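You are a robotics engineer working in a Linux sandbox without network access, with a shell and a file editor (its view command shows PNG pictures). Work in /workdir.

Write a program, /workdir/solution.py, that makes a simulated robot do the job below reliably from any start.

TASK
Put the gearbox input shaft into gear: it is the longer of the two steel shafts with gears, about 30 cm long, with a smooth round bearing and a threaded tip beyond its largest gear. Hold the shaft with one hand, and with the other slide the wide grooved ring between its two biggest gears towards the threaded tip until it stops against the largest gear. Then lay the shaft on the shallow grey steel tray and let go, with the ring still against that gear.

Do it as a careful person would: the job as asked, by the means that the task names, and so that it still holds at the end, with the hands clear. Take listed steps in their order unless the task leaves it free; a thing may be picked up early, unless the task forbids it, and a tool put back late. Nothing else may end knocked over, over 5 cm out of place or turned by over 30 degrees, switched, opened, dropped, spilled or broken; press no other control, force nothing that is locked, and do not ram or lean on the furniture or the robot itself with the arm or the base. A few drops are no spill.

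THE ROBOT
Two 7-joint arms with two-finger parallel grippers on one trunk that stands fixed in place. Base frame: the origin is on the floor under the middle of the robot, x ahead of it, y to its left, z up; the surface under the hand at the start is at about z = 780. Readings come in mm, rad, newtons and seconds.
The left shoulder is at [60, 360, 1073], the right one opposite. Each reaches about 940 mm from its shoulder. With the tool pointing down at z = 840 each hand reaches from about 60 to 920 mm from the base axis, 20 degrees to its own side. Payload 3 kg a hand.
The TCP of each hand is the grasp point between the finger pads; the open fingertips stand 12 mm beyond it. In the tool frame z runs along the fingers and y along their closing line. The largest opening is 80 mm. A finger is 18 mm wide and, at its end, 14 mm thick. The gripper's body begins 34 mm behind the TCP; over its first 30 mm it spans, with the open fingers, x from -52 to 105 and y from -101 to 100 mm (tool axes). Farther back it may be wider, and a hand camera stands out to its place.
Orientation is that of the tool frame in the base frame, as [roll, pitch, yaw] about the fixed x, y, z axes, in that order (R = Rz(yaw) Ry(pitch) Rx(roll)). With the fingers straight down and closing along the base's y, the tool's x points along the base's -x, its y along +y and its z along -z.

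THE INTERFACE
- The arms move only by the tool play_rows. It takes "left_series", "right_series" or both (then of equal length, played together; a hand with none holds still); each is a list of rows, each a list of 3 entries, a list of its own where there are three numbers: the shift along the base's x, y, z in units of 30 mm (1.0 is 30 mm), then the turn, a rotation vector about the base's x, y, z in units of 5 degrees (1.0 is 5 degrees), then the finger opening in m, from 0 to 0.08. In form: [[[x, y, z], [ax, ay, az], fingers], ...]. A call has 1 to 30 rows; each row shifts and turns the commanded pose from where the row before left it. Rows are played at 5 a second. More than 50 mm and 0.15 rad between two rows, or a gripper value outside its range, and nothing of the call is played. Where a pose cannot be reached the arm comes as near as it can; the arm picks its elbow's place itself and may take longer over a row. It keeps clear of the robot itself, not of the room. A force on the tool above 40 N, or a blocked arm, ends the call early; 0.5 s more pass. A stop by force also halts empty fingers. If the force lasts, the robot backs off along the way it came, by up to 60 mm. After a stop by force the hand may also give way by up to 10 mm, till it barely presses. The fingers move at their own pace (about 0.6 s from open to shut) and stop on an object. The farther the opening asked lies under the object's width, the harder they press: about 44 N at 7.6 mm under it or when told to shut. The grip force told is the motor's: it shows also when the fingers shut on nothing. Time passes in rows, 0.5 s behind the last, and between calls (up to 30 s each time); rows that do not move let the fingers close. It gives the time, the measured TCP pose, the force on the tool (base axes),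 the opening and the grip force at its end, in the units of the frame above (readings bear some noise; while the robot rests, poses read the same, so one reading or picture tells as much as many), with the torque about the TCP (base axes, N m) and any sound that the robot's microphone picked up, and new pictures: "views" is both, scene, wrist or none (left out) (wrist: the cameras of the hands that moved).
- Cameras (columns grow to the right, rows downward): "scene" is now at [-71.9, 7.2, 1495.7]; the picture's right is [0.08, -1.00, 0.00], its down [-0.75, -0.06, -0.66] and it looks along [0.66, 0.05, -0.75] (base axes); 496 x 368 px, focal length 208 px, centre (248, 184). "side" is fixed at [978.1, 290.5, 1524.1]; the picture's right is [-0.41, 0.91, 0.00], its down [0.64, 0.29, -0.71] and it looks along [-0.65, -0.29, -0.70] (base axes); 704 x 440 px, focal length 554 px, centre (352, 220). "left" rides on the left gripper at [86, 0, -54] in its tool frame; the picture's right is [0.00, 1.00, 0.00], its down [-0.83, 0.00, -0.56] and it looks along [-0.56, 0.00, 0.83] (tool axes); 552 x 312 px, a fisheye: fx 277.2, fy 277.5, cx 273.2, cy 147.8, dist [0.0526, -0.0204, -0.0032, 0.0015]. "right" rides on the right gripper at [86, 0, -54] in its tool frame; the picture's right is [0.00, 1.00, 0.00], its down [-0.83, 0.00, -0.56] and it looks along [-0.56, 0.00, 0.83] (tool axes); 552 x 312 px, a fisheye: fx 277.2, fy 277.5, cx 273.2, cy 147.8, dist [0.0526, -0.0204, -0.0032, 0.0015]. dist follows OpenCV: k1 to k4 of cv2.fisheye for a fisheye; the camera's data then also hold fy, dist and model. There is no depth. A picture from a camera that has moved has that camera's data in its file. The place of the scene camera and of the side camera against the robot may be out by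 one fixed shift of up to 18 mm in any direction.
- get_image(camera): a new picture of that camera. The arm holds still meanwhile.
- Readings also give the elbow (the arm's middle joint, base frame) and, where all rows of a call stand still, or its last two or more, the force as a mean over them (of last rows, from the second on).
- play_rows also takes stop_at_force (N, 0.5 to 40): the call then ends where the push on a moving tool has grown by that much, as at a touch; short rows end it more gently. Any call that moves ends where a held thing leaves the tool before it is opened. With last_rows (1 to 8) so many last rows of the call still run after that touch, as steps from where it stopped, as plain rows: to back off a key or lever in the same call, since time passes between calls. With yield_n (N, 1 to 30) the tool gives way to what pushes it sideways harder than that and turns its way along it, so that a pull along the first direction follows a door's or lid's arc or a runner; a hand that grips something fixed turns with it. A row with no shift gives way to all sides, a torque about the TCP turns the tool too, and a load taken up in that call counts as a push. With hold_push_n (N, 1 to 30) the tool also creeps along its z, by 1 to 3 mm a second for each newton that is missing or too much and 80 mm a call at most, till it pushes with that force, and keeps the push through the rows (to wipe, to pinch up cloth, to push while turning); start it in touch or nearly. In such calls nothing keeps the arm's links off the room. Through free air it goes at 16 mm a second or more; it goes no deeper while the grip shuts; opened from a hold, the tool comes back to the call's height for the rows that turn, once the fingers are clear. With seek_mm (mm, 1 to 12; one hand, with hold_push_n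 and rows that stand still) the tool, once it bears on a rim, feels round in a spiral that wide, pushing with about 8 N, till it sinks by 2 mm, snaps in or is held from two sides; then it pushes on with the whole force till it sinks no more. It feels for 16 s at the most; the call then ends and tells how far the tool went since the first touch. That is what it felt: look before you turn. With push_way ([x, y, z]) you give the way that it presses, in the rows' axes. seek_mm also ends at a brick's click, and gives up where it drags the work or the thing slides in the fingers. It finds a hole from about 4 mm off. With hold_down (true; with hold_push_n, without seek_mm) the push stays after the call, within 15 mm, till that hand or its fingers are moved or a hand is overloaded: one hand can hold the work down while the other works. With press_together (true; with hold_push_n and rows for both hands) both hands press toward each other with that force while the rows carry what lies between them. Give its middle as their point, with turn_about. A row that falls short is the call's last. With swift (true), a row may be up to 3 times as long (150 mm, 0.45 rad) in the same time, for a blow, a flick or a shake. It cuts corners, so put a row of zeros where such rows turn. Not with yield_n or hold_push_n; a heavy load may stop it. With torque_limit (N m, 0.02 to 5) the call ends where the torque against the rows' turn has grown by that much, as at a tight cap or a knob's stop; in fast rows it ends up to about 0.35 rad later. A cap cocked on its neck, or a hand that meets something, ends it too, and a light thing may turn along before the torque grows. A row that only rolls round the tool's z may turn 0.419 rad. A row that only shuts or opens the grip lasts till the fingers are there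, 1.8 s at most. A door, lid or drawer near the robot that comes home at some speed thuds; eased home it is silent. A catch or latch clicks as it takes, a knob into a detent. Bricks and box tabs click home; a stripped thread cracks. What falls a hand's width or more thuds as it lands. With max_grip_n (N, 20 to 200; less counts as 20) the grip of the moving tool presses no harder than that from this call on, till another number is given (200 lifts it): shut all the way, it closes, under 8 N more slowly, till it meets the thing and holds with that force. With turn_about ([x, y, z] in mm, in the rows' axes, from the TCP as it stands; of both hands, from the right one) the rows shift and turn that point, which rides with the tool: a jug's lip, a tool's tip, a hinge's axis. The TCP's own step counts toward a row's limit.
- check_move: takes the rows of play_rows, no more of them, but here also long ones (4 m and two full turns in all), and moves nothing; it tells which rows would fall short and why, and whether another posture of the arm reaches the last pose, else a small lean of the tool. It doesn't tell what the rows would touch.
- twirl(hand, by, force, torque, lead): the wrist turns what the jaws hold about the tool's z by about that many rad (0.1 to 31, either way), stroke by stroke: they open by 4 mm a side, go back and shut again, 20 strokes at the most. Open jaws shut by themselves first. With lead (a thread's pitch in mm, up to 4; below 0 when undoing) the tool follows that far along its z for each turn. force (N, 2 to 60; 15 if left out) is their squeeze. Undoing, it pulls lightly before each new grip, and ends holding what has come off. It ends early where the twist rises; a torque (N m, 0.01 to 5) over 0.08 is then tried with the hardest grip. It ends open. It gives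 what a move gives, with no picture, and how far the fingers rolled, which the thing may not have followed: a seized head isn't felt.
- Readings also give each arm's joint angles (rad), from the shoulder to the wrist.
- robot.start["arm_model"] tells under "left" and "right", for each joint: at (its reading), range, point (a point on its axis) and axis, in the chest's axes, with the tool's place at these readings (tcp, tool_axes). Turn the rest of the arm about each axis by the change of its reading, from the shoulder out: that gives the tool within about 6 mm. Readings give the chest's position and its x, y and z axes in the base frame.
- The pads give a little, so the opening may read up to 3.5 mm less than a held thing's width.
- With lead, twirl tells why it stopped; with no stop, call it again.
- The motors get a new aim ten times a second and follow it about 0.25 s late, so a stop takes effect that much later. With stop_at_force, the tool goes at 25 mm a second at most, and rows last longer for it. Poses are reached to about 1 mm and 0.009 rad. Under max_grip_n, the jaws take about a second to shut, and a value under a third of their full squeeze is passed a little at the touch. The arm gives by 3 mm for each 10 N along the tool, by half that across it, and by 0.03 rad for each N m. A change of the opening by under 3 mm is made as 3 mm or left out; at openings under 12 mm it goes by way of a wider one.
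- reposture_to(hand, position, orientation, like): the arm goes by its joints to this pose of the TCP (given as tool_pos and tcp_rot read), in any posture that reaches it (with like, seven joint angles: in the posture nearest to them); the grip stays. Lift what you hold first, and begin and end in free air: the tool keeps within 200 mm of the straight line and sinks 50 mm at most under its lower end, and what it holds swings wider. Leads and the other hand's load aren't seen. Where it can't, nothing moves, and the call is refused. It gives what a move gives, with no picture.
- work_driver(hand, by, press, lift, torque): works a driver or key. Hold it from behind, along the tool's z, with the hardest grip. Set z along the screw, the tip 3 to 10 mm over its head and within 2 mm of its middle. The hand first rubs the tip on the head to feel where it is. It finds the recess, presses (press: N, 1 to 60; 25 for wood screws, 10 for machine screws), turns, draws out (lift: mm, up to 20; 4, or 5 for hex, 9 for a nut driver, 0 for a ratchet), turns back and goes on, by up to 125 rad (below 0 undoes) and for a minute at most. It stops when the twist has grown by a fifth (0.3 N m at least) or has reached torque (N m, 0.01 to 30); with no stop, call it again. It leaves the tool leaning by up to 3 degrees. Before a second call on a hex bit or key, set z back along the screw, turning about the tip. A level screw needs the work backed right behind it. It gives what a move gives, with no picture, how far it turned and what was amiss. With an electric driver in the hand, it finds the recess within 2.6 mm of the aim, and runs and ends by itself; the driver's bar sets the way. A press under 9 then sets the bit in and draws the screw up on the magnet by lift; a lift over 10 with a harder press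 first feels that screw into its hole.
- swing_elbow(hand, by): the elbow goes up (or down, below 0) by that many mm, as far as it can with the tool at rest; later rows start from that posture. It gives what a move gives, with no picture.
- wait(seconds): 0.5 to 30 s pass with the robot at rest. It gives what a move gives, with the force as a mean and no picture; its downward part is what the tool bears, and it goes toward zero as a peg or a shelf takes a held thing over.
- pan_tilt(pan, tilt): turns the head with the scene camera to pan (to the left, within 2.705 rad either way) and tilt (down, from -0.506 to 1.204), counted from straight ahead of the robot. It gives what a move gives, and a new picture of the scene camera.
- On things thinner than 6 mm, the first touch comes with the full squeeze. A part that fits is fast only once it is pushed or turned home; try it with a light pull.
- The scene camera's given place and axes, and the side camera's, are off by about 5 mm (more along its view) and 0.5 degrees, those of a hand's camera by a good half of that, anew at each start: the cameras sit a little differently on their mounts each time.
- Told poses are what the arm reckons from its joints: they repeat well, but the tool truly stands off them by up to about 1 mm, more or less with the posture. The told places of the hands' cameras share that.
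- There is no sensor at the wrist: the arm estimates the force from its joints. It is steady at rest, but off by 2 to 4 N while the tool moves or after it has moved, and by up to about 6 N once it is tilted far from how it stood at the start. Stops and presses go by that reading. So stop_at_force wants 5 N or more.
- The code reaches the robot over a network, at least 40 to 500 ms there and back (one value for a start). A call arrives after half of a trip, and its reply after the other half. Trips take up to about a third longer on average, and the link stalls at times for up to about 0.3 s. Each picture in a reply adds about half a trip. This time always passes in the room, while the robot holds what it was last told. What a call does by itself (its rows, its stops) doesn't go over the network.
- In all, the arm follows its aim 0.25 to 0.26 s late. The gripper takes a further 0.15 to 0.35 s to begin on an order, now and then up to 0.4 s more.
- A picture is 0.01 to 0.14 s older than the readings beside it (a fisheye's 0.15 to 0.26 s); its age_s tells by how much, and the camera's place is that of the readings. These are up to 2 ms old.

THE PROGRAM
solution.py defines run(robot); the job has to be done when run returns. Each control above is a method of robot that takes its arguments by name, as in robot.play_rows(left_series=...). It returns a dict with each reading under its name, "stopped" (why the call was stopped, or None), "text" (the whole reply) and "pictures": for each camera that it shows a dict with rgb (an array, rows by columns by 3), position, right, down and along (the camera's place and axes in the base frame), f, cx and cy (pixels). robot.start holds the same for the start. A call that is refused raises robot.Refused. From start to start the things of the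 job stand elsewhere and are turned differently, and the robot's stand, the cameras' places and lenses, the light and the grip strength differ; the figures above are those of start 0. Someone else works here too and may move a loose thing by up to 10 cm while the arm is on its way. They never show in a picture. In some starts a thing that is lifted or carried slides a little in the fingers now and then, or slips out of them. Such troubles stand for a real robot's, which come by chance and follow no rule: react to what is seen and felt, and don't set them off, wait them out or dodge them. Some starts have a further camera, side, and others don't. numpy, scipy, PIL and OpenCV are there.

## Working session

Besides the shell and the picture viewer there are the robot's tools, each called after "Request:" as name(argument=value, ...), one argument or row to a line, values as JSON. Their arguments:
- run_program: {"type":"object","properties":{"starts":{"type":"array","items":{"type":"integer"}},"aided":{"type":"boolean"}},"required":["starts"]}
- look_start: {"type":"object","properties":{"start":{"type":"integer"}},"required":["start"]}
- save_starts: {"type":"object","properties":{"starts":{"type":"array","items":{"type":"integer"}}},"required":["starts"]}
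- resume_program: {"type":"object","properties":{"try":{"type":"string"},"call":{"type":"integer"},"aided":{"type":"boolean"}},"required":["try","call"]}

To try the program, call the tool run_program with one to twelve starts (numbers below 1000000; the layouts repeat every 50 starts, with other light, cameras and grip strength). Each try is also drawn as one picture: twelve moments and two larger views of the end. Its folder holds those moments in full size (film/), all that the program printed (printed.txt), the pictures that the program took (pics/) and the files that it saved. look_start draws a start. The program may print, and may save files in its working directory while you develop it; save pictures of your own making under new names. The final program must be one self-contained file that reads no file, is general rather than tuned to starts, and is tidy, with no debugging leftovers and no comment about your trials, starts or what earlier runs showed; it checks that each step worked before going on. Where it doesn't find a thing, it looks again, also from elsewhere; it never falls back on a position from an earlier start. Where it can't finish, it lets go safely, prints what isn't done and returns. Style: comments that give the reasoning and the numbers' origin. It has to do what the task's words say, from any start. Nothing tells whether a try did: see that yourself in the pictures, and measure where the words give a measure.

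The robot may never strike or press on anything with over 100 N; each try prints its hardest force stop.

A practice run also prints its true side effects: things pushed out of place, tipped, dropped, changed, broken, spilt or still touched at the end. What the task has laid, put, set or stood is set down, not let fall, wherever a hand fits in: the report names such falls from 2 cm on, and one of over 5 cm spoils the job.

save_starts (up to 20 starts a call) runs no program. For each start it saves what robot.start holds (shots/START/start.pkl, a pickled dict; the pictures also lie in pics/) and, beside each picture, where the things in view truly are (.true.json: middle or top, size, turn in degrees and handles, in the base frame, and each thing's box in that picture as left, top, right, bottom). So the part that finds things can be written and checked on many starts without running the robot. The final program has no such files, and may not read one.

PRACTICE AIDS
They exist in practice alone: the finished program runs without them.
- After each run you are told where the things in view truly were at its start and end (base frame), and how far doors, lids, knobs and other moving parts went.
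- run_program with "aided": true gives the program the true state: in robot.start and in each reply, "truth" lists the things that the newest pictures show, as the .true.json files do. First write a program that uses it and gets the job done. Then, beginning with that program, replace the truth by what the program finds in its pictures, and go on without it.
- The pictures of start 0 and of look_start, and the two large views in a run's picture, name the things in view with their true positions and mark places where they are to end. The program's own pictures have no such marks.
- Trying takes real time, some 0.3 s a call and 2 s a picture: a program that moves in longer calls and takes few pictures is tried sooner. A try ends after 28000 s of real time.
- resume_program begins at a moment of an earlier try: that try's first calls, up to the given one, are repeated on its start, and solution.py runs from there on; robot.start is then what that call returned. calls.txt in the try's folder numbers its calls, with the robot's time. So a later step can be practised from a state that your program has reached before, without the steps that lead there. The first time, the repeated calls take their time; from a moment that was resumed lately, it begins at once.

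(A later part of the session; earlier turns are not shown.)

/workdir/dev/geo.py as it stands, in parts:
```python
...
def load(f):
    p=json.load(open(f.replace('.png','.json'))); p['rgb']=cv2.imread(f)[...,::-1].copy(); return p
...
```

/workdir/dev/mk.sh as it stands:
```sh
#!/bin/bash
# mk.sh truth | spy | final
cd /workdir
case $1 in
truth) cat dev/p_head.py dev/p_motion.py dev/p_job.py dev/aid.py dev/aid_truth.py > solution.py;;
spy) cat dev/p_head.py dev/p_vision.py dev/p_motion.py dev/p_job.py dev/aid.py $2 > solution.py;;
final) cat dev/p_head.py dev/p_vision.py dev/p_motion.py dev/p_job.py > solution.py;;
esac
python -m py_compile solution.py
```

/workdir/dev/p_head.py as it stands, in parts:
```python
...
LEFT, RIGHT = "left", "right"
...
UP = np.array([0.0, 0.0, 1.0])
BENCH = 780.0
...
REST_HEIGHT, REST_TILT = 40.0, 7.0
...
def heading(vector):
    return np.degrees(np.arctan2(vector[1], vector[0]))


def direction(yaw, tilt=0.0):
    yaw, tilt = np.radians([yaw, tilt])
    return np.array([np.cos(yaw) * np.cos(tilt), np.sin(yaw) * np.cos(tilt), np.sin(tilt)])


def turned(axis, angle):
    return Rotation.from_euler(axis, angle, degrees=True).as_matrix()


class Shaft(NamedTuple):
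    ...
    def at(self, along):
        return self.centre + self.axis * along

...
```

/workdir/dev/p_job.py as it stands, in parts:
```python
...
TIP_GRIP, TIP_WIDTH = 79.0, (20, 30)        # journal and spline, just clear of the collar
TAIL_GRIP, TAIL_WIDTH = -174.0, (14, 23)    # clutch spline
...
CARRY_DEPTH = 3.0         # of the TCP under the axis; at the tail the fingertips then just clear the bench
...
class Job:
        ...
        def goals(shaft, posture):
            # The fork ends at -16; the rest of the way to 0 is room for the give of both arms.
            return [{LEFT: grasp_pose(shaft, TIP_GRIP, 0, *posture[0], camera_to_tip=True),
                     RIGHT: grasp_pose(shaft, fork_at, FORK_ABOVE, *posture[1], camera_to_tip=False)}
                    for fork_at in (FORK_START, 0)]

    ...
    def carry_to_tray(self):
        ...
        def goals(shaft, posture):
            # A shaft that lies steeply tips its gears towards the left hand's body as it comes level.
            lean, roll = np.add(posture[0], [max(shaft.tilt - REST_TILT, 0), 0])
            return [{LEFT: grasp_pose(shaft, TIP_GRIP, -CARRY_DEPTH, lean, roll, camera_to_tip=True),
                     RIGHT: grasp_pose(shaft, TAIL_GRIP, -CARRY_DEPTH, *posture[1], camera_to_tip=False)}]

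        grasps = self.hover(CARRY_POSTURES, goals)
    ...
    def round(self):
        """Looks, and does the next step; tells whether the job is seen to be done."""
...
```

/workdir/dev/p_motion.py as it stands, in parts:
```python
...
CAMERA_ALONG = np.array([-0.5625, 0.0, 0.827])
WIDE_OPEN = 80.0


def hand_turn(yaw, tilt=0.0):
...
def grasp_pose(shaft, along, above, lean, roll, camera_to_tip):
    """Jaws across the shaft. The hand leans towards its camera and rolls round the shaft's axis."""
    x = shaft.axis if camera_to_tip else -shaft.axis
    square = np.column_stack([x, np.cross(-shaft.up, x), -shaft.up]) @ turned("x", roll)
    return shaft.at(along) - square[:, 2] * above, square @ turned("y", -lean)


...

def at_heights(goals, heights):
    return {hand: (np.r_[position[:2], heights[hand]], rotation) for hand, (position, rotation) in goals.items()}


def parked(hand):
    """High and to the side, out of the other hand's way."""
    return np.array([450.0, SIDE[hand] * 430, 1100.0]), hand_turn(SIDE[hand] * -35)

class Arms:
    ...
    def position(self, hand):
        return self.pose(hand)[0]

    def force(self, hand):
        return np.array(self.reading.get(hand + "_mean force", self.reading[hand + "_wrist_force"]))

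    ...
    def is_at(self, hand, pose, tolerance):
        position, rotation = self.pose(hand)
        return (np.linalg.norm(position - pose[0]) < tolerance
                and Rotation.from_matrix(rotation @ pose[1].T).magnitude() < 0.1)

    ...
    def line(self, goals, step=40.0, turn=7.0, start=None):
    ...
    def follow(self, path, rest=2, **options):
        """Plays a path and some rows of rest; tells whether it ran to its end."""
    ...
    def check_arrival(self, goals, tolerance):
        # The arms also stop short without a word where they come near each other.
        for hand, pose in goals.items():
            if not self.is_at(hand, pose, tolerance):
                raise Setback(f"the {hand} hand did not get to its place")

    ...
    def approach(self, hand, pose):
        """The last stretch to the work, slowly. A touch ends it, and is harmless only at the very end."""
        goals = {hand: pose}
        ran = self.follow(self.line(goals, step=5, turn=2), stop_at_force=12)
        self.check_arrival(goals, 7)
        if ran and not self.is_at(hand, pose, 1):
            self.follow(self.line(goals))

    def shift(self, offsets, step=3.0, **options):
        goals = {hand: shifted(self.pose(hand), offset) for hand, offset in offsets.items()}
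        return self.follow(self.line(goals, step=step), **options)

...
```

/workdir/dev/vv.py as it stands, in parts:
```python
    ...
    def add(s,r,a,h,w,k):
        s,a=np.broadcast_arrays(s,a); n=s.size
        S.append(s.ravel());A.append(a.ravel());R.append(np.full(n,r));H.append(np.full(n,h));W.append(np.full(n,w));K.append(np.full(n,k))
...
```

Request:
run_program(
  starts=[84,85,86,87],
)

```text
start 84: the program ran to its end; ended at 207 s after 92 calls; force stops 0; side effects: none; picture: runs/026_start84/film.png
truly, at the start (base frame, mm): input shaft middle [590.0, -103.0, 815.0], turned -90.0 degrees; synchro sleeve middle [546.0, -102.0, 820.0], slid to 0.0 (shut -5.0, open 5.0); steel parts tray middle [630.0, 301.0, 794.0], turned 41.0 degrees; spacer collar middle [492.0, -101.0, 827.0], turned -90.0 degrees; ball bearing middle [504.0, -102.0, 826.0], turned -90.0 degrees; fourth gear middle [524.0, -102.0, 823.0], turned to 0.5 degrees (shut 0.0, open 360.0); third gear middle [566.0, -103.0, 818.0], turned to 0.2 degrees (shut 0.0, open 360.0); wire brush middle [785.0, 590.0, 800.0], turned -86.0 degrees
truly, at the end (base frame, mm): input shaft middle [607.0, 279.0, 822.0], turned 131.0 degrees; synchro sleeve middle [643.0, 311.0, 823.0], slid to 5.0 (shut -5.0, open 5.0); steel parts tray middle [630.0, 301.0, 794.0], turned 41.0 degrees; third gear middle [625.0, 295.0, 822.0], turned to -3.4 degrees (shut 0.0, open 360.0); fourth gear middle [656.0, 322.0, 823.0], turned to 1.8 degrees (shut 0.0, open 360.0); ball bearing middle [672.0, 336.0, 823.0], turned 131.0 degrees; spacer collar middle [681.0, 344.0, 823.0], turned 131.0 degrees
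truly, parts that move: synchro sleeve slides from -5 (shut) to 5 (open) mm: 0 at the start, 0 to 5 on the way, 5 at the end; fourth gear turns from 0 (shut) to 360 (open) degrees: 0.5 at the start, 0.3 to 3 on the way, 1.8 at the end; third gear turns from 0 (shut) to 360 (open) degrees: 0.2 at the start, -3.5 to 0.2 on the way, -3.4 at the end
Done: the shaft lies on the tray with the ring against the largest gear.

start 85: the program ran to its end; ended at 189 s after 95 calls; force stops 0; side effects: none; picture: runs/026_start85/film.png
truly, at the start (base frame, mm): input shaft middle [540.0, -203.0, 815.0], turned -90.0 degrees; synchro sleeve middle [496.0, -203.0, 820.0], slid to 0.0 (shut -5.0, open 5.0); steel parts tray middle [658.0, 184.0, 794.0], turned -152.0 degrees; third gear middle [516.0, -203.0, 818.0], turned to 0.2 degrees (shut 0.0, open 360.0); fourth gear middle [474.0, -202.0, 823.0], turned to 0.5 degrees (shut 0.0, open 360.0); ball bearing middle [454.0, -202.0, 826.0], turned -90.0 degrees; spacer collar middle [442.0, -201.0, 827.0], turned -90.0 degrees; wire brush middle [735.0, 490.0, 800.0], turned -86.0 degrees; flange bolt middle [903.0, 84.0, 786.0], turned 5.0 degrees; long shift fork middle [921.0, 326.0, 807.0], turned -4.0 degrees; flange bolt middle [941.0, 117.0, 786.0], turned -30.0 degrees
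truly, at the end (base frame, mm): input shaft middle [623.0, 166.0, 822.0], turned 119.0 degrees; synchro sleeve middle [666.0, 190.0, 823.0], slid to 5.0 (shut -5.0, open 5.0); steel parts tray middle [658.0, 184.0, 794.0], turned -152.0 degrees; wire brush middle [735.0, 490.0, 800.0], turned -86.0 degrees; third gear middle [645.0, 178.0, 822.0], turned to -2.0 degrees (shut 0.0, open 360.0); fourth gear middle [681.0, 198.0, 823.0], turned to 1.8 degrees (shut 0.0, open 360.0); ball bearing middle [699.0, 208.0, 823.0], turned 119.0 degrees; spacer collar middle [710.0, 214.0, 823.0], turned 119.0 degrees
truly, parts that move: synchro sleeve slides from -5 (shut) to 5 (open) mm: 0 at the start, 0 to 5 on the way, 5 at the end; third gear turns from 0 (shut) to 360 (open) degrees: 0.2 at the start, -2 to 0.3 on the way, -2 at the end; fourth gear turns from 0 (shut) to 360 (open) degrees: 0.5 at the start, 0.4 to 2.7 on the way, 1.8 at the end
Done: the shaft lies on the tray with the ring against the largest gear.

start 86: the program ran to its end; ended at 181 s after 91 calls; force stops 0; side effects: none; picture: runs/026_start86/film.png
truly, at the start (base frame, mm): input shaft middle [540.0, -153.0, 815.0], turned -90.0 degrees; synchro sleeve middle [496.0, -153.0, 820.0], slid to 0.0 (shut -5.0, open 5.0); steel parts tray middle [591.0, 148.0, 794.0], turned 116.0 degrees; third gear middle [516.0, -153.0, 818.0], turned to 0.2 degrees (shut 0.0, open 360.0); fourth gear middle [474.0, -152.0, 823.0], turned to 0.5 degrees (shut 0.0, open 360.0); ball bearing middle [454.0, -152.0, 826.0], turned -90.0 degrees; spacer collar middle [442.0, -151.0, 827.0], turned -90.0 degrees; flange bolt middle [903.0, 134.0, 786.0], turned 5.0 degrees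; flange bolt middle [941.0, 167.0, 786.0], turned -30.0 degrees; flange bolt middle [937.0, 109.0, 786.0], turned 70.0 degrees; flange bolt middle [969.0, 144.0, 786.0], turned 20.0 degrees; wire brush middle [735.0, 540.0, 800.0], turned -86.0 degrees; long shift fork middle [921.0, 376.0, 807.0], turned -4.0 degrees; dark oily rag middle [945.0, -275.0, 791.0], its own corners [[927.0, -257.0, 780.0], [907.0, -316.0, 799.0], [910.0, -320.0, 789.0], [1020.0, -250.0, 782.0]], 45% lying open
truly, at the end (base frame, mm): input shaft middle [603.0, 113.0, 822.0], turned -165.0 degrees; synchro sleeve middle [591.0, 161.0, 823.0], slid to 5.0 (shut -5.0, open 5.0); steel parts tray middle [591.0, 148.0, 794.0], turned 116.0 degrees; spacer collar middle [579.0, 208.0, 823.0], turned -165.0 degrees; ball bearing middle [582.0, 197.0, 823.0], turned -165.0 degrees; fourth gear middle [587.0, 177.0, 823.0], turned to 2.5 degrees (shut 0.0, open 360.0); wire brush middle [735.0, 540.0, 800.0], turned -86.0 degrees; third gear middle [597.0, 137.0, 822.0], turned to -0.8 degrees (shut 0.0, open 360.0)
truly, parts that move: synchro sleeve slides from -5 (shut) to 5 (open) mm: 0 at the start, 0 to 5 on the way, 5 at the end; third gear turns from 0 (shut) to 360 (open) degrees: 0.2 at the start, -1.1 to 0.2 on the way, -0.8 at the end; fourth gear turns from 0 (shut) to 360 (open) degrees: 0.5 at the start, 0.4 to 2.6 on the way, 2.5 at the end
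Done: the shaft lies on the tray with the ring against the largest gear.

start 87: the program ran to its end; ended at 223 s after 97 calls; force stops 0; side effects: none; picture: runs/026_start87/film.png
truly, at the start (base frame, mm): input shaft middle [490.0, -103.0, 815.0], turned -90.0 degrees; synchro sleeve middle [446.0, -103.0, 820.0], slid to 0.0 (shut -5.0, open 5.0); steel parts tray middle [648.0, 289.0, 794.0], turned 147.0 degrees; third gear middle [466.0, -103.0, 818.0], turned to 0.2 degrees (shut 0.0, open 360.0); fourth gear middle [424.0, -102.0, 823.0], turned to 0.5 degrees (shut 0.0, open 360.0); ball bearing middle [404.0, -102.0, 826.0], turned -90.0 degrees; spacer collar middle [392.0, -101.0, 827.0], turned -90.0 degrees
truly, at the end (base frame, mm): input shaft middle [629.0, 269.0, 829.0], turned 147.0 degrees; synchro sleeve middle [656.0, 310.0, 827.0], slid to 5.0 (shut -5.0, open 5.0); steel parts tray middle [648.0, 289.0, 794.0], turned 147.0 degrees; third gear middle [643.0, 290.0, 828.0], turned to -1.8 degrees (shut 0.0, open 360.0); fourth gear middle [666.0, 325.0, 827.0], turned to 2.4 degrees (shut 0.0, open 360.0); ball bearing middle [677.0, 342.0, 826.0], turned 147.0 degrees; spacer collar middle [683.0, 352.0, 826.0], turned 147.0 degrees; wire brush middle [685.0, 590.0, 800.0], turned -86.0 degrees
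truly, parts that move: synchro sleeve slides from -5 (shut) to 5 (open) mm: 0 at the start, 0 to 5 on the way, 5 at the end; third gear turns from 0 (shut) to 360 (open) degrees: 0.2 at the start, -1.8 to 0.2 on the way, -1.8 at the end; fourth gear turns from 0 (shut) to 360 (open) degrees: 0.5 at the start, 0.5 to 2.8 on the way, 2.4 at the end
Done: the shaft lies on the tray with the ring against the largest gear.
```

View /workdir/runs/026_start87/film.png

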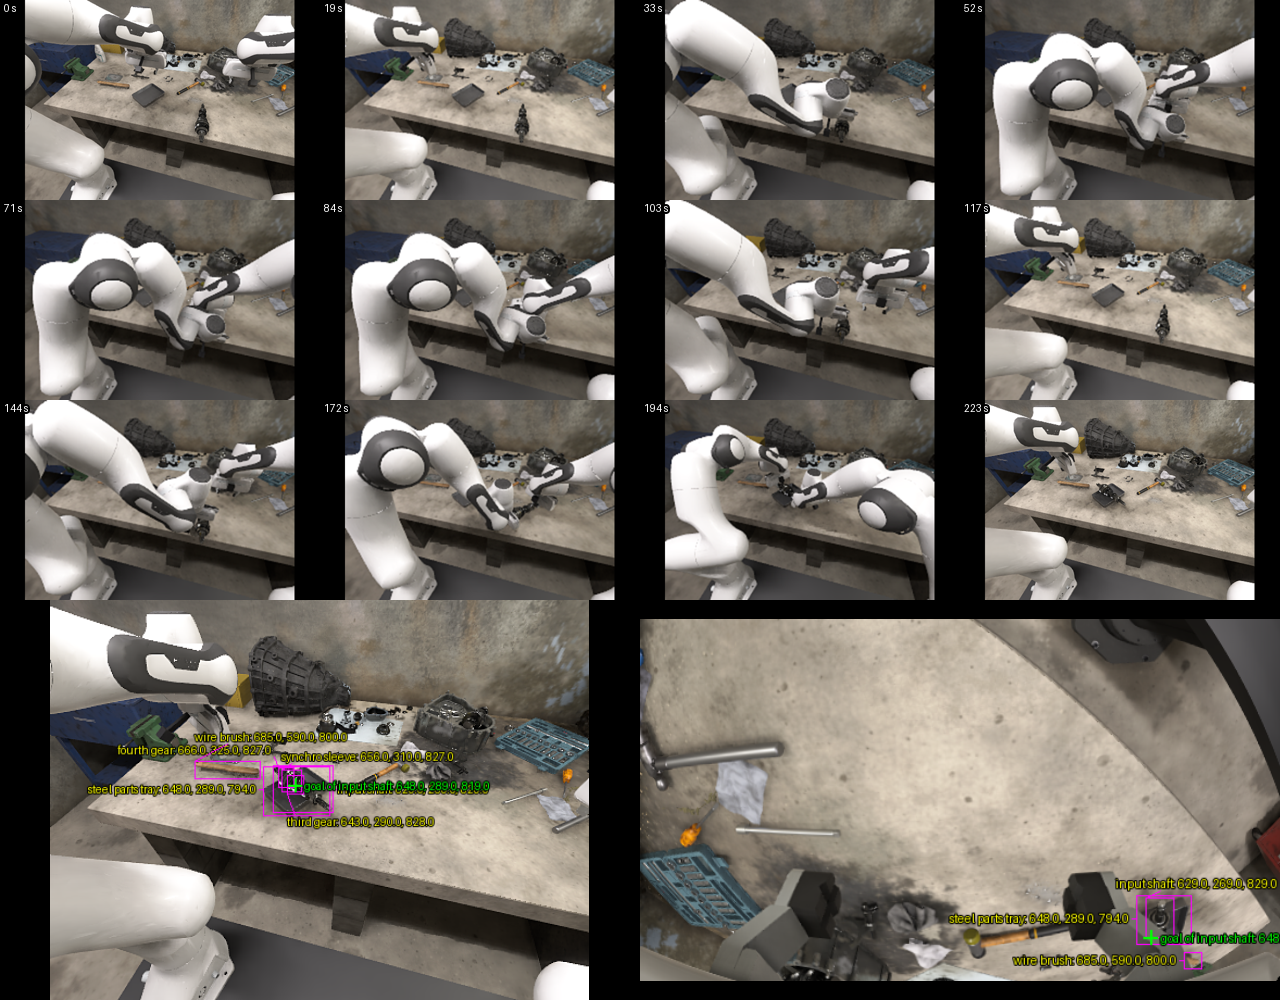

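```bash
cd /workdir; cp solution.py dev/keep/solution_baseline.py; cat dev/inject.py; cat dev/ev.sh dev/tr.sh; ls runs/026_start87 runs/026_start87/film
```

```text
# ---- fault injection
FAULT={}
_init=Job.__init__
def init(s,robot):
    _init(s,robot)
    rng=np.random.default_rng(int(abs(robot.start['left_tool_pos'][0]*1000+robot.start['pictures']['left']['rgb'].sum()))+SEED)
    FAULT.update(kind=str(rng.choice(KINDS)),f=rng.uniform(*FRAC),a=rng.uniform(0,2*np.pi),r=rng.uniform(0,1))
    print('fault',{k:(round(v,2) if not isinstance(v,str) else v) for k,v in FAULT.items()})
Job.__init__=init
def off(lo,hi):
    r=lo+(hi-lo)*FAULT['r']; return r*np.cos(FAULT['a']),r*np.sin(FAULT['a'])
def due(*k):
    if FAULT.get('kind') in k: FAULT['was']=FAULT.pop('kind'); return True
_carry=Job.carry
def carry(s,path,widths,**o):
    if due('L','R','LR'):
        _carry(s,path[:max(2,int(len(path)*FAULT['f']))],widths)
        s.arms.set_fingers({h:70 for h in HANDS if h[0].upper() in FAULT['was']})
        raise Setback('injected slip')
    return _carry(s,path,widths,**o)
Job.carry=carry
_ft=Job.find_tray
def ft(s):
    _ft(s)
    if due('tray'): s.tray=s.tray.moved(*off(30,100),0)
Job.find_tray=ft
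_hover=Job.hover
def hover(s,postures,goals):
    step='S' if postures is SHIFT_POSTURES else 'C'
    if due('pre'+step): s.shaft=s.shaft.moved(*off(15,100),0)
    g=_hover(s,postures,goals)
    if due('post'+step):
        d=np.r_[off(12,60),0]; g={h:shifted(p,d) for h,p in g.items()}; s.arms.move({h:shifted(p,UP*60) for h,p in g.items()})
    return g
Job.hover=hover
#!/bin/bash
# ev.sh RUN_startS from to : the events of a try
awk -v a=$2 -v b=$3 '{if($1+0>0)n=$1+0; if(n>=a&&n<=b)print}' /workdir/runs/$1/trace.txt | grep -E 'approach|confirm|tray_is|stopped|reach:|grip/|carry/| T \[' | sed -E 's/ j\[[^]]*\]//g; s/([0-9]{3})\.[0-9]/\1/g; s/, /,/g; s/(carry_to_tray|shift_ring|find_shaft|find_tray)\///; s/\/follow//; s/; the commanded pose.*//; s/stopped in row/STOP/; s/ \(the readings are.*//; s/ from  ERR.*//' | awk '/ T \[/{k=$0; sub(/^[0-9]+ [^ ]+ /,"",k); if(k==p)next; p=k} {print}' | cut -c1-${4:-200}
#!/bin/bash
# tr.sh RUN_startS from to
awk -v a=$2 -v b=$3 '{if($1+0>0)n=$1+0; if(n>=a&&n<=b)print}' /workdir/runs/$1/trace.txt | grep -v 'park/swing' | sed -E 's/ j\[[^]]*\]//g; s/([0-9]{3})\.[0-9]/\1/g; s/, /,/g; s/(carry_to_tray|shift_ring|find_shaft|find_tray)\///; s/\/follow//; s/; the commanded pose is now the measured one//' | cut -c1-${4:-200}
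runs/026_start87:
calls.txt
film
film.png
pics
printed.txt
solution.py

runs/026_start87/film:
00_0s.png
01_19s.png
02_33s.png
03_52s.png
04_71s.png
05_84s.png
06_103s.png
07_117s.png
08_144s.png
09_172s.png
10_194s.png
11_223s.png
```

```bash
cd /workdir/runs; cat > /workdir/dev/lays.py <<'EOF'
import glob,re,sys,numpy as np,ast
for d in sorted(glob.glob('/workdir/runs/'+sys.argv[1])):
    try: L=open(d+'/trace.txt').read().split('\n')
    except: continue
    out=[]
    for l in L:
        if 'carry/' in l:
            m=re.findall(r' ([lr])(\[[^]]*\]) F(\[[^]]*\])',l)
            if len(m)==2:
                a,b=(np.array(ast.literal_eval(x[1])) for x in m)
                yaw=np.degrees(np.arctan2(*(a-b)[1::-1]))
                ex=l.split(']')[-1][:70]
                if a[2]>850: out.append(f"yaw {yaw:.0f} tip {a[:2].round()} {ex}")
    print(d.split('/')[-1],' | '.join(out))
EOF
python /workdir/dev/lays.py '0[12][0-9]_start*' | awk '{for(i=1;i<=NF;i++) if($i=="yaw" && $(i+1)<25){print;break}}' | cut -c1-260
```

```text
022_start69 yaw 142 tip [521. -11.]  | yaw 105 tip [601.  63.]  | yaw 65 tip [652. 213.]  | yaw 16 tip [694. 356.] 
025_start81 yaw 137 tip [480. -47.]  | yaw 63 tip [660. 135.]  | yaw 18 tip [759. 267.]  | yaw 18 tip [759. 266.]  | yaw 15 tip [780. 313.]  stopped in row 25 (left hand): the arm was blocked (arm near the othe
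```

```bash
cd /workdir/runs; cat > /workdir/dev/appr.py <<'EOF'
import glob,re,sys,numpy as np,ast
R=[]
for d in sorted(glob.glob('/workdir/runs/'+sys.argv[1])):
    try: L=open(d+'/trace.txt').read().split('\n')
    except: continue
    last={}; prev=''
    for l in L:
        m=re.findall(r' ([lr])(\[[^]]*\]) F(\[[^]]*\])',l)
        for h,p,f in m:
            f=np.array(ast.literal_eval(f)); p=np.array(ast.literal_eval(p))
            if 'approach' in l and h in last:
                second='approach' in prev and f' {h}[' in prev
                R.append((d.split('/')[-1],l.split()[0],l.split()[1].split('/')[0],h,second,(f-last[h][1]).round(1),f,(p-last[h][0]).round(1),'stopped' in l))
            last[h]=(p,f)
        if m: prev=l
first=[r for r in R if not r[4]]; sec=[r for r in R if r[4]]
dz=np.array([r[5][2] for r in first if not r[8]]); print(len(first),len(sec),np.percentile(dz,[0,1,5,50,95,99,100]))
for r in first:
    if r[5][2]>4 or r[8]: print(*r)
print('second'); 
for r in sec[:25]: print(*r)
EOF
python /workdir/dev/appr.py '02[1-5]_start*' | cut -c1-160
```

```text
174 43 [-2.7   -1.537 -1.185  0.4    2.67   5.496  7.   ]
024_start66 26 shift_ring r False [ 1.7 -1.3 -0.4] [ 1.   0.1 -1.1] [ -0.1  -0.5 -28.8] True
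024_start71 70 carry_to_tray l False [-0.4 -0.3  4.1] [-1.   1.4  5.4] [ -1.6  -1.3 -40.1] True
024_start72 103 carry_to_tray l False [-0.7  0.   5.6] [-0.1 -0.1  8.4] [  1.4   1.9 -50.4] True
024_start72 123 carry_to_tray l False [-2.   0.6  2.3] [1.3 0.5 0.7] [  1.2   0.4 -51.7] True
024_start72 143 carry_to_tray l False [-0.4  0.1  6.3] [0.5 0.2 6.7] [  1.6   0.2 -44.2] True
024_start72 163 carry_to_tray l False [-2.2  0.4  7. ] [ 2.  -0.6  6.8] [  1.5   0.7 -56.8] False
024_start72 186 carry_to_tray l False [1.1 0.2 1.6] [1.9 0.4 0.4] [  0.1  -0.1 -43.4] True
024_start72 206 carry_to_tray l False [-1.8  0.1  4.6] [-0.4  1.3  4.1] [  1.2   1.7 -50.7] True
024_start72 226 carry_to_tray l False [-2.3 -0.9  4.2] [0.5 0.3 4.9] [  0.    0.  -57.5] False
024_start75 73 carry_to_tray l False [-2.4 -1.8  3.1] [-2.1 -2.8  3.9] [ -0.1  -1.5 -34.8] True
025_start78 100 carry_to_tray r False [-1.7  1.8  6. ] [-1.3  0.7  5.9] [  0.9  -0.3 -58.9] False
025_start79 128 carry_to_tray r False [-2.1  0.2 -0.2] [-1.9  0.3  0.4] [ -0.7   0.4 -57.8] True
025_start81 99 carry_to_tray l False [-1.   0.2  0.7] [-0.4 -0.1  0.5] [  1.1   1.4 -54.7] True
025_start82 104 carry_to_tray r False [ 1.3 -0.2  4.8] [-0.1 -0.1  4.4] [  0.2  -0.5 -58. ] False
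025_start82 152 carry_to_tray r False [-0.3 -1.4  5.2] [-1.1 -0.3  6. ] [  0.5  -0.8 -56.9] False
second
021_start50 22 shift_ring l True [ 0.6 -1.4  0.6] [-0.5  0.7 -0.3] [-0.7  1.1 -1. ] False
021_start53 22 shift_ring l True [ 0.2  0.  -0.4] [-0.9  0.9  0.4] [-1.2 -0.4 -1.1] False
021_start53 26 shift_ring r True [-0.1  0.1  0. ] [-0.7  0.7  1. ] [-1.  -0.1  0. ] False
022_start62 22 shift_ring l True [ 0.9 -0.2  0. ] [ 1.4  0.7 -2. ] [-0.1 -0.2 -1.6] False
022_start65 22 shift_ring l True [0.7 0.4 0.5] [ 0.5  0.4 -1.3] [ 0.   0.4 -1.7] False
022_start66 25 shift_ring r True [ 0.6  0.7 -2.8] [ 0.7  0.9 -1.6] [-0.5 -0.7  1.3] False
022_start66 72 carry_to_tray l True [-0.6 -0.8 -0.8] [0.4 0.3 0. ] [-0.3  0.7 -1.7] False
022_start66 115 carry_to_tray r True [ 1.1 -0.7 -0.6] [1.8 0.6 0.6] [-0.9 -0.1  0. ] False
022_start67 22 shift_ring l True [ 1.1 -0.4  0. ] [-1.3 -0.5 -0.8] [-0.1  1.2  1.2] False
022_start67 26 shift_ring r True [ 0.   0.  -0.5] [-0.7 -0.7 -0.9] [0.1 1.  1.6] False
022_start67 72 carry_to_tray l True [-0.3  1.5  1.5] [-0.9  0.2  1.1] [-0.8  0.2  1.7] False
022_start68 22 shift_ring l True [-0.2 -0.2  0. ] [0.5 1.3 0.4] [-1.3 -1.2 -1.3] False
022_start68 26 shift_ring r True [2.6 0.7 0.5] [ 0.5 -0.5  1.8] [-1.1 -0.5 -1.5] False
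022_start68 111 carry_to_tray r True [ 0.3 -2.4  0.4] [-1.5 -1.5  1.1] [ 0.   0.2 -1.5] False
022_start69 72 carry_to_tray l True [0.2 0.  0.7] [ 1.5  0.9 -0.8] [-0.8 -1.3  0.2] False
023_start50 22 shift_ring l True [ 0.4 -0.6  0.1] [-1.   0.7  0.2] [ 0.1 -0.7 -1.2] False
024_start66 23 shift_ring l True [0.3 0.6 0. ] [1.2 1.1 0.8] [1.1 0.2 0.2] False
024_start70 42 shift_ring r True [0.6 0.6 0.5] [ 1.6  1.6 -0.3] [-0.2 -1.5 -1.1] False
024_start71 93 carry_to_tray r True [ 0.8 -1.  -0.4] [ 0.4 -0.7  0.4] [-0.1 -1.   0. ] False
024_start72 164 carry_to_tray l True [-0.1  5.8  3.9] [ 1.9  5.2 10.7] [-0.9  0.7 -2.4] False
024_start72 227 carry_to_tray l True [0.5 1.4 3.7] [1.  1.7 8.6] [ 0.4  0.4 -0.7] False
024_start72 282 carry_to_tray l True [-0.1  0.8  0.2] [1.5 1.2 0.1] [ 1.4 -1.4  1.2] False
024_start73 92 carry_to_tray r True [-0.5 -0.2 -0.5] [-0.9 -0.1  0.6] [ 0.  -1.1  1.1] False
025_start76 71 carry_to_tray l True [ 1.4 -0.2  0.4] [ 1.  -1.8  1.4] [-1.2  0.7  1.1] False
025_start76 73 carry_to_tray r True [-0.4 -0.4 -0.8] [-0.1  1.   0. ] [0.  0.1 1. ] False
```

```bash
cd /workdir; python dev/lays.py '0[12][0-9]_start*' | awk '{s=$1; for(i=1;i<=NF;i++) if($i=="yaw") s=s" "$(i+1); print s}' | tr '\n' ';' | sed 's/_start/s/g'; echo; cat runs/024_start72/printed.txt; dev/ev.sh 024_start72 60 300 170 | head -70
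```

```text
015s3;015s9;016s1;016s11;016s12;016s20;016s24;016s30;016s31;016s32;016s38;016s6;017s31;018s20;018s30;018s31;020s52;020s54;020s55;020s57;020s58;020s60;020s63;020s64;021s50 142 93 100;021s51 142 91 92;021s53 141 82 68;021s56 141 78 59;022s59 137 83 74 73;022s61 140 84 54 47;022s62 141 76 59 54;022s65 142 89 83 79;022s66 141 107 103 98 99 87;022s67 142 110 74 48;022s68 139 76 55 51;022s69 142 105 65 16;023s50;024s61 135 66 47;024s66 127 95 98;024s70 137 89 86;024s71 137 75 50;024s72 136 94 101 96 101 100;024s73 137 81 69;024s74 137 92 94;024s75 142 77 55;025s76 136 81 64 63;025s77 137 78 42 38;025s78 134 87 86 86 84;025s79 135 85 81 78;025s80 135 88 86 84;025s81 137 63 18 18 15;025s82 137 91 93;025s83 135 93 94 94 96;
fault {'kind': 'tray', 'f': 0.91, 'a': 0.3, 'r': 0.25}
Starting over: the shaft slipped from the right hand.
Starting over: the left hand did not get to its place.
Starting over: the left hand did not get to its place.
Starting over: the left hand did not get to its place.
Starting over: the right hand closed to 0 mm, not on its place.
Starting over: the left hand did not get to its place.
Starting over: the left hand did not get to its place.
Starting over: the shaft slipped from the left hand.
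Done: the shaft lies on the tray with the ring against the largest gear.
60 ft/find/look_at/view T [489,-208,820] [-0.99,0.04,0.12] 5.0 [654,195] -78.0
   # confirm_shaft [490,-207,820] 177 7.0  ERR [4.0,-0.6,0.8] -0.0 0.1
70 approach t125 l[411,-204,827] F[1.3,0.4,2.8] w60.1/0.0
71 approach t129 r[662,-215,796] F[1.2,1.1,-0.2] w52.0/0.0
72 grip/set_fingers t131 l[411,-204,827] F[2.0,1.3,3.5] w26.5/34.2 r[663,-215,796] F[4.2,-0.1,0.0] w17.9/33.7
73 plan_carry/can_follow every row is in reach
74 carry/carry t138 l[475,-100,869] F[-0.6,2.2,-10.1] w26.3/33.7 r[658,-275,847] F[4.7,-2.1,-7.5] w17.9/33.6
75 carry/carry t145 l[621,104,870] F[-0.6,3.7,-11.6] w26.3/33.8 r[640,-147,846] F[2.3,-4.4,-8.9] w17.9/33.6
76 carry/carry t149 l[684,294,868] F[-3.0,2.3,-9.1] w26.3/33.6 r[734,44.9,845] F[3.1,-3.7,-9.8] w17.9/33.8
77 view T [700,219,853] [-0.19,0.98,0.09] 5.0 [654,195] -78.0
   # tray_is_under False
78 carry/carry t152 l[640,152,870] F[2.3,1.6,-11.0] w26.3/34.3 r[666,-93.7,849] F[1.9,-0.3,-0.2] w0.0/25.0 STOP 13 (right hand): the held thing left the tool
89 find/look_at/view T [651,81.0,842] [-0.14,0.96,0.26] 5.0 [654,193] -78.0
   # confirm_shaft [652,73.2,824] 96.9 9.1  ERR [-7.1,-0.3,-14.4] -1.4 -5.9
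103 approach t193 l[644,153,844] F[-0.1,-0.1,8.4] w60.1/0.1 STOP 14 (left hand): the force on the tool changed by as much as was asked
111 find/look_at/view T [650,81.0,842] [-0.13,0.96,0.26] 5.0 [654,193] -78.0
   # confirm_shaft [653,74.3,824] 96.7 9.1  ERR [-6.3,-2.7,-14.6] -1.0 -6.0
123 approach t229 l[645,152,843] F[1.3,0.5,0.7] w60.1/0.1 STOP 14 (left hand): the force on the tool changed by as much as was asked
   # confirm_shaft [652,75.2,820] 97.1 7.0  ERR [-6.3,-1.4,-19.1] -0.7 -8.0
143 approach t262 l[643,153,843] F[0.5,0.2,6.7] w60.1/0.1 STOP 13 (left hand): the force on the tool changed by as much as was asked
151 find/look_at/view T [650,81.0,842] [-0.14,0.95,0.26] 5.0 [654,193] -78.0
   # confirm_shaft [654,74.3,826] 96.9 9.6  ERR [-6.2,-3.3,-13.4] -1.4 -5.6
163 approach t297 l[644,152,840] F[2.0,-0.6,6.8] w60.1/0.0
164 approach t298 l[644,153,837] F[1.9,5.2,10.7] w60.1/0.1
165 approach t302 r[675,-95.0,794] F[1.2,0.2,0.5] w52.0/0.1
166 grip/set_fingers t305 l[641,154,837] F[-4.0,8.1,12.9] w21.1/33.6 r[677,-95.5,800] F[2.6,-2.3,6.7] w0.0/26.6
174 find/look_at/view T [658,77.0,841] [-0.17,0.95,0.26] 5.0 [662,189] -80.0
   # confirm_shaft [660,69.0,820] 98.9 7.0  ERR [-8.2,-0.7,-17.5] -1.2 -8.1
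186 approach t339 l[647,146,844] F[1.9,0.4,0.4] w59.8/0.1 STOP 12 (left hand): the force on the tool changed by as much as was asked
194 find/look_at/view T [658,77.0,841] [-0.18,0.95,0.26] 5.0 [662,189] -80.0
   # confirm_shaft [660,70.8,825] 99.7 9.2  ERR [-5.3,-1.2,-13.5] -1.0 -5.8
206 approach t375 l[648,149,844] F[-0.4,1.3,4.1] w59.8/0.1 STOP 13 (left hand): the force on the tool changed by as much as was asked
214 find/look_at/view T [658,77.0,841] [-0.17,0.95,0.26] 5.0 [662,189] -80.0
   # confirm_shaft [660,66.0,828] 99.0 10.8  ERR [-9.1,-0.7,-8.7] -1.2 -4.3
226 approach t410 l[648,143,843] F[0.5,0.3,4.9] w59.8/0.1
227 approach t411 l[649,143,842] F[1.0,1.7,8.6] w59.8/0.1
228 approach t415 r[687,-102,793] F[0.9,0.5,0.1] w52.0/0.2
229 grip/set_fingers t418 l[647,143,841] F[-0.9,1.2,9.8] w21.8/34.4 r[687,-102,795] F[1.7,0.5,0.4] w18.2/33.9
230 plan_carry/can_follow every row is in reach
231 carry/carry t424 l[649,273,862] F[0.8,4.0,-18.0] w13.5/34.5 r[695,26.5,846] F[0.8,-2.1,-3.0] w17.9/34.1
269 find/look_at/view T [663,197,823] [-0.19,0.98,0.01] 5.0 [663,188] -80.0
   # confirm_shaft [662,192,822] 100 -0.1  ERR [0.7,1.2,-0.4] -0.1 -0.6
281 approach t499 l[646,270,818] F[1.6,0.4,-0.1] w60.1/0.0
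282 approach t500 l[647,269,819] F[1.5,1.2,0.1] w60.1/0.1
283 approach t503 r[695,21.5,819] F[1.1,-0.2,0.0] w52.0/0.1
284 grip/set_fingers t506 l[648,269,819] F[0.8,1.0,0.5] w26.8/33.8 r[695,21.6,819] F[1.6,-0.2,-0.8] w17.9/34.2
285 plan_carry/can_follow every row is in reach
286 carry/carry t511 l[649,272,868] F[4.3,-1.2,-10.5] w26.5/34.1 r[695,24.7,848] F[-1.1,1.9,-7.2] w18.2/33.7
287 view T [664,200,866] [-0.17,0.98,0.1] 5.0 [663,188] -80.0
   # tray_is_under True
288 carry/carry t514 l[650,272,822] F[2.5,0.3,-10.6] w26.5/34.2 r[695,24.4,822] F[0.4,-0.6,-7.7] w18.2/34.0
300 find/look_at/view T [665,201,823] [-0.17,0.99,0.01] 5.0 [663,188] -80.0
```

```bash
cd /workdir; ls shots | tr '\n' ' '; python - <<'EOF'
import glob,json,numpy as np
def wrap(a,p=360.): return (a+p/2)%p-p/2
rows=[]
for d in sorted(glob.glob('/workdir/shots/*'),key=lambda s:int(s.split('/')[-1])):
    s=int(d.split('/')[-1])
    for f in glob.glob(d+'/**/*.true.json',recursive=True):
        t=json.load(open(f)); t=t['things'] if isinstance(t,dict) else t
        a=[x for x in t if x['name']=='steel parts tray']
        if a:
            c=a[0]['centre']; y=a[0]['yaw']; e=np.degrees(np.arctan2(c[1]+360,c[0]-60))
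            for ac in (0,12,-12,90):
                yy=e+wrap(y+ac-e,180)
                if -5<=yy<=105: break
            rows.append(f"{s}:({c[0]:.0f},{c[1]:.0f}) t{y%180:.0f} lay{ac} y{yy:.0f}"); break
print('; '.join(rows))
EOF
```

```text
0 1 10 11 12 13 14 15 16 17 18 19 2 20 21 22 23 24 25 26 27 28 29 3 30 31 32 33 34 35 36 37 38 39 4 5 6 7 8 9 0:(521,307) t101 lay0 y101; 1:(631,258) t93 lay0 y93; 2:(568,162) t133 lay90 y43; 3:(575,233) t68 lay0 y68; 4:(654,254) t172 lay12 y4; 5:(622,264) t0 lay0 y0; 6:(679,161) t59 lay0 y59; 7:(567,262) t81 lay0 y81; 8:(577,191) t23 lay0 y23; 9:(735,189) t73 lay0 y73; 10:(571,287) t27 lay0 y27; 11:(565,160) t47 lay0 y47; 12:(667,165) t144 lay90 y54; 13:(503,229) t92 lay0 y92; 14:(667,263) t163 lay12 y-5; 15:(637,331) t79 lay0 y79; 16:(658,314) t111 lay-12 y99; 17:(521,249) t47 lay0 y47; 18:(523,275) t51 lay0 y51; 19:(610,329) t16 lay0 y16; 20:(697,317) t86 lay0 y86; 21:(701,208) t140 lay90 y50; 22:(654,195) t102 lay0 y102; 23:(615,194) t159 lay90 y69; 24:(598,191) t106 lay-12 y94; 25:(564,248) t54 lay0 y54; 26:(576,236) t64 lay0 y64; 27:(648,210) t39 lay0 y39; 28:(582,225) t84 lay0 y84; 29:(651,233) t77 lay0 y77; 30:(613,354) t84 lay0 y84; 31:(696,300) t2 lay0 y2; 32:(531,153) t93 lay0 y93; 33:(630,233) t108 lay-12 y96; 34:(630,301) t41 lay0 y41; 35:(658,184) t28 lay0 y28; 36:(591,148) t116 lay-12 y104; 37:(648,289) t147 lay90 y57; 38:(693,208) t116 lay-12 y104; 39:(656,277) t103 lay0 y103
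```

```bash
cd /workdir/dev; python - <<'EOF'
import re
m=open('p_motion.py').read()
m=m.replace('''WIDE_OPEN = 80.0
''','''WIDE_OPEN = 80.0
LOWEST_GRASP = BENCH + 15.5           # the fingertips stand 12 mm beyond the TCP, their corners more
''')
m=m.replace('''    return shaft.at(along) - square[:, 2] * above, square @ turned("y", -lean)
''','''    x, y, z = shaft.at(along) - square[:, 2] * above
    return np.array([x, y, max(z, LOWEST_GRASP)]), square @ turned("y", -lean)
''')
m=m.replace('''def at_heights(goals, heights):
    return {hand: (np.r_[position[:2], heights[hand]], rotation) for hand, (position, rotation) in goals.items()}
''','''def at_heights(goals, heights):
    """Two hands that hold the shaft, at other heights and as far apart as before."""
    span, rise = goals[RIGHT][0] - goals[LEFT][0], heights[RIGHT] - heights[LEFT]
    left = np.r_[goals[LEFT][0][:2], heights[LEFT]]
    right = left + direction(heading(span)) * np.sqrt(span @ span - rise ** 2) + UP * rise
    return {LEFT: (left, goals[LEFT][1]), RIGHT: (right, goals[RIGHT][1])}
''')
m=m.replace('''        goals = {hand: pose}
        ran = self.follow(self.line(goals, step=5, turn=2), stop_at_force=12)
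        self.check_arrival(goals, 7)
        if ran and not self.is_at(hand, pose, 1):
''','''        goals, idle = {hand: pose}, self.force(hand)
        ran = self.follow(self.line(goals, step=5, turn=2), stop_at_force=12)
        self.check_arrival(goals, 7)
        if (self.force(hand) - idle)[2] > 4:
            self.shift({hand: UP * 3})        # fingertips that stand on something would jam as they shut
        elif ran and not self.is_at(hand, pose, 1):
''')
open('p_motion.py','w').write(m)
j=open('p_job.py').read()
j=j.replace('''            # A shaft that lies steeply tips its gears towards the left hand's body as it comes level.
            lean, roll = np.add(posture[0], [max(shaft.tilt - REST_TILT, 0), 0])
            return [{LEFT: grasp_pose(shaft, TIP_GRIP, -CARRY_DEPTH, lean, roll, camera_to_tip=True),
                     RIGHT: grasp_pose(shaft, TAIL_GRIP, -CARRY_DEPTH, *posture[1], camera_to_tip=False)}]
''','''            # The hands do not lean along with a shaft that lies steeply, for it comes level when lifted.
            steep = np.array([max(shaft.tilt - REST_TILT, 0), 0])
            return [{LEFT: grasp_pose(shaft, TIP_GRIP, -CARRY_DEPTH, *(posture[0] + steep), camera_to_tip=True),
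                     RIGHT: grasp_pose(shaft, TAIL_GRIP, -CARRY_DEPTH, *(posture[1] - steep), camera_to_tip=False)}]
''')
open('p_job.py','w').write(j)
EOF
./mk.sh spy
```

```text
(no output)
```

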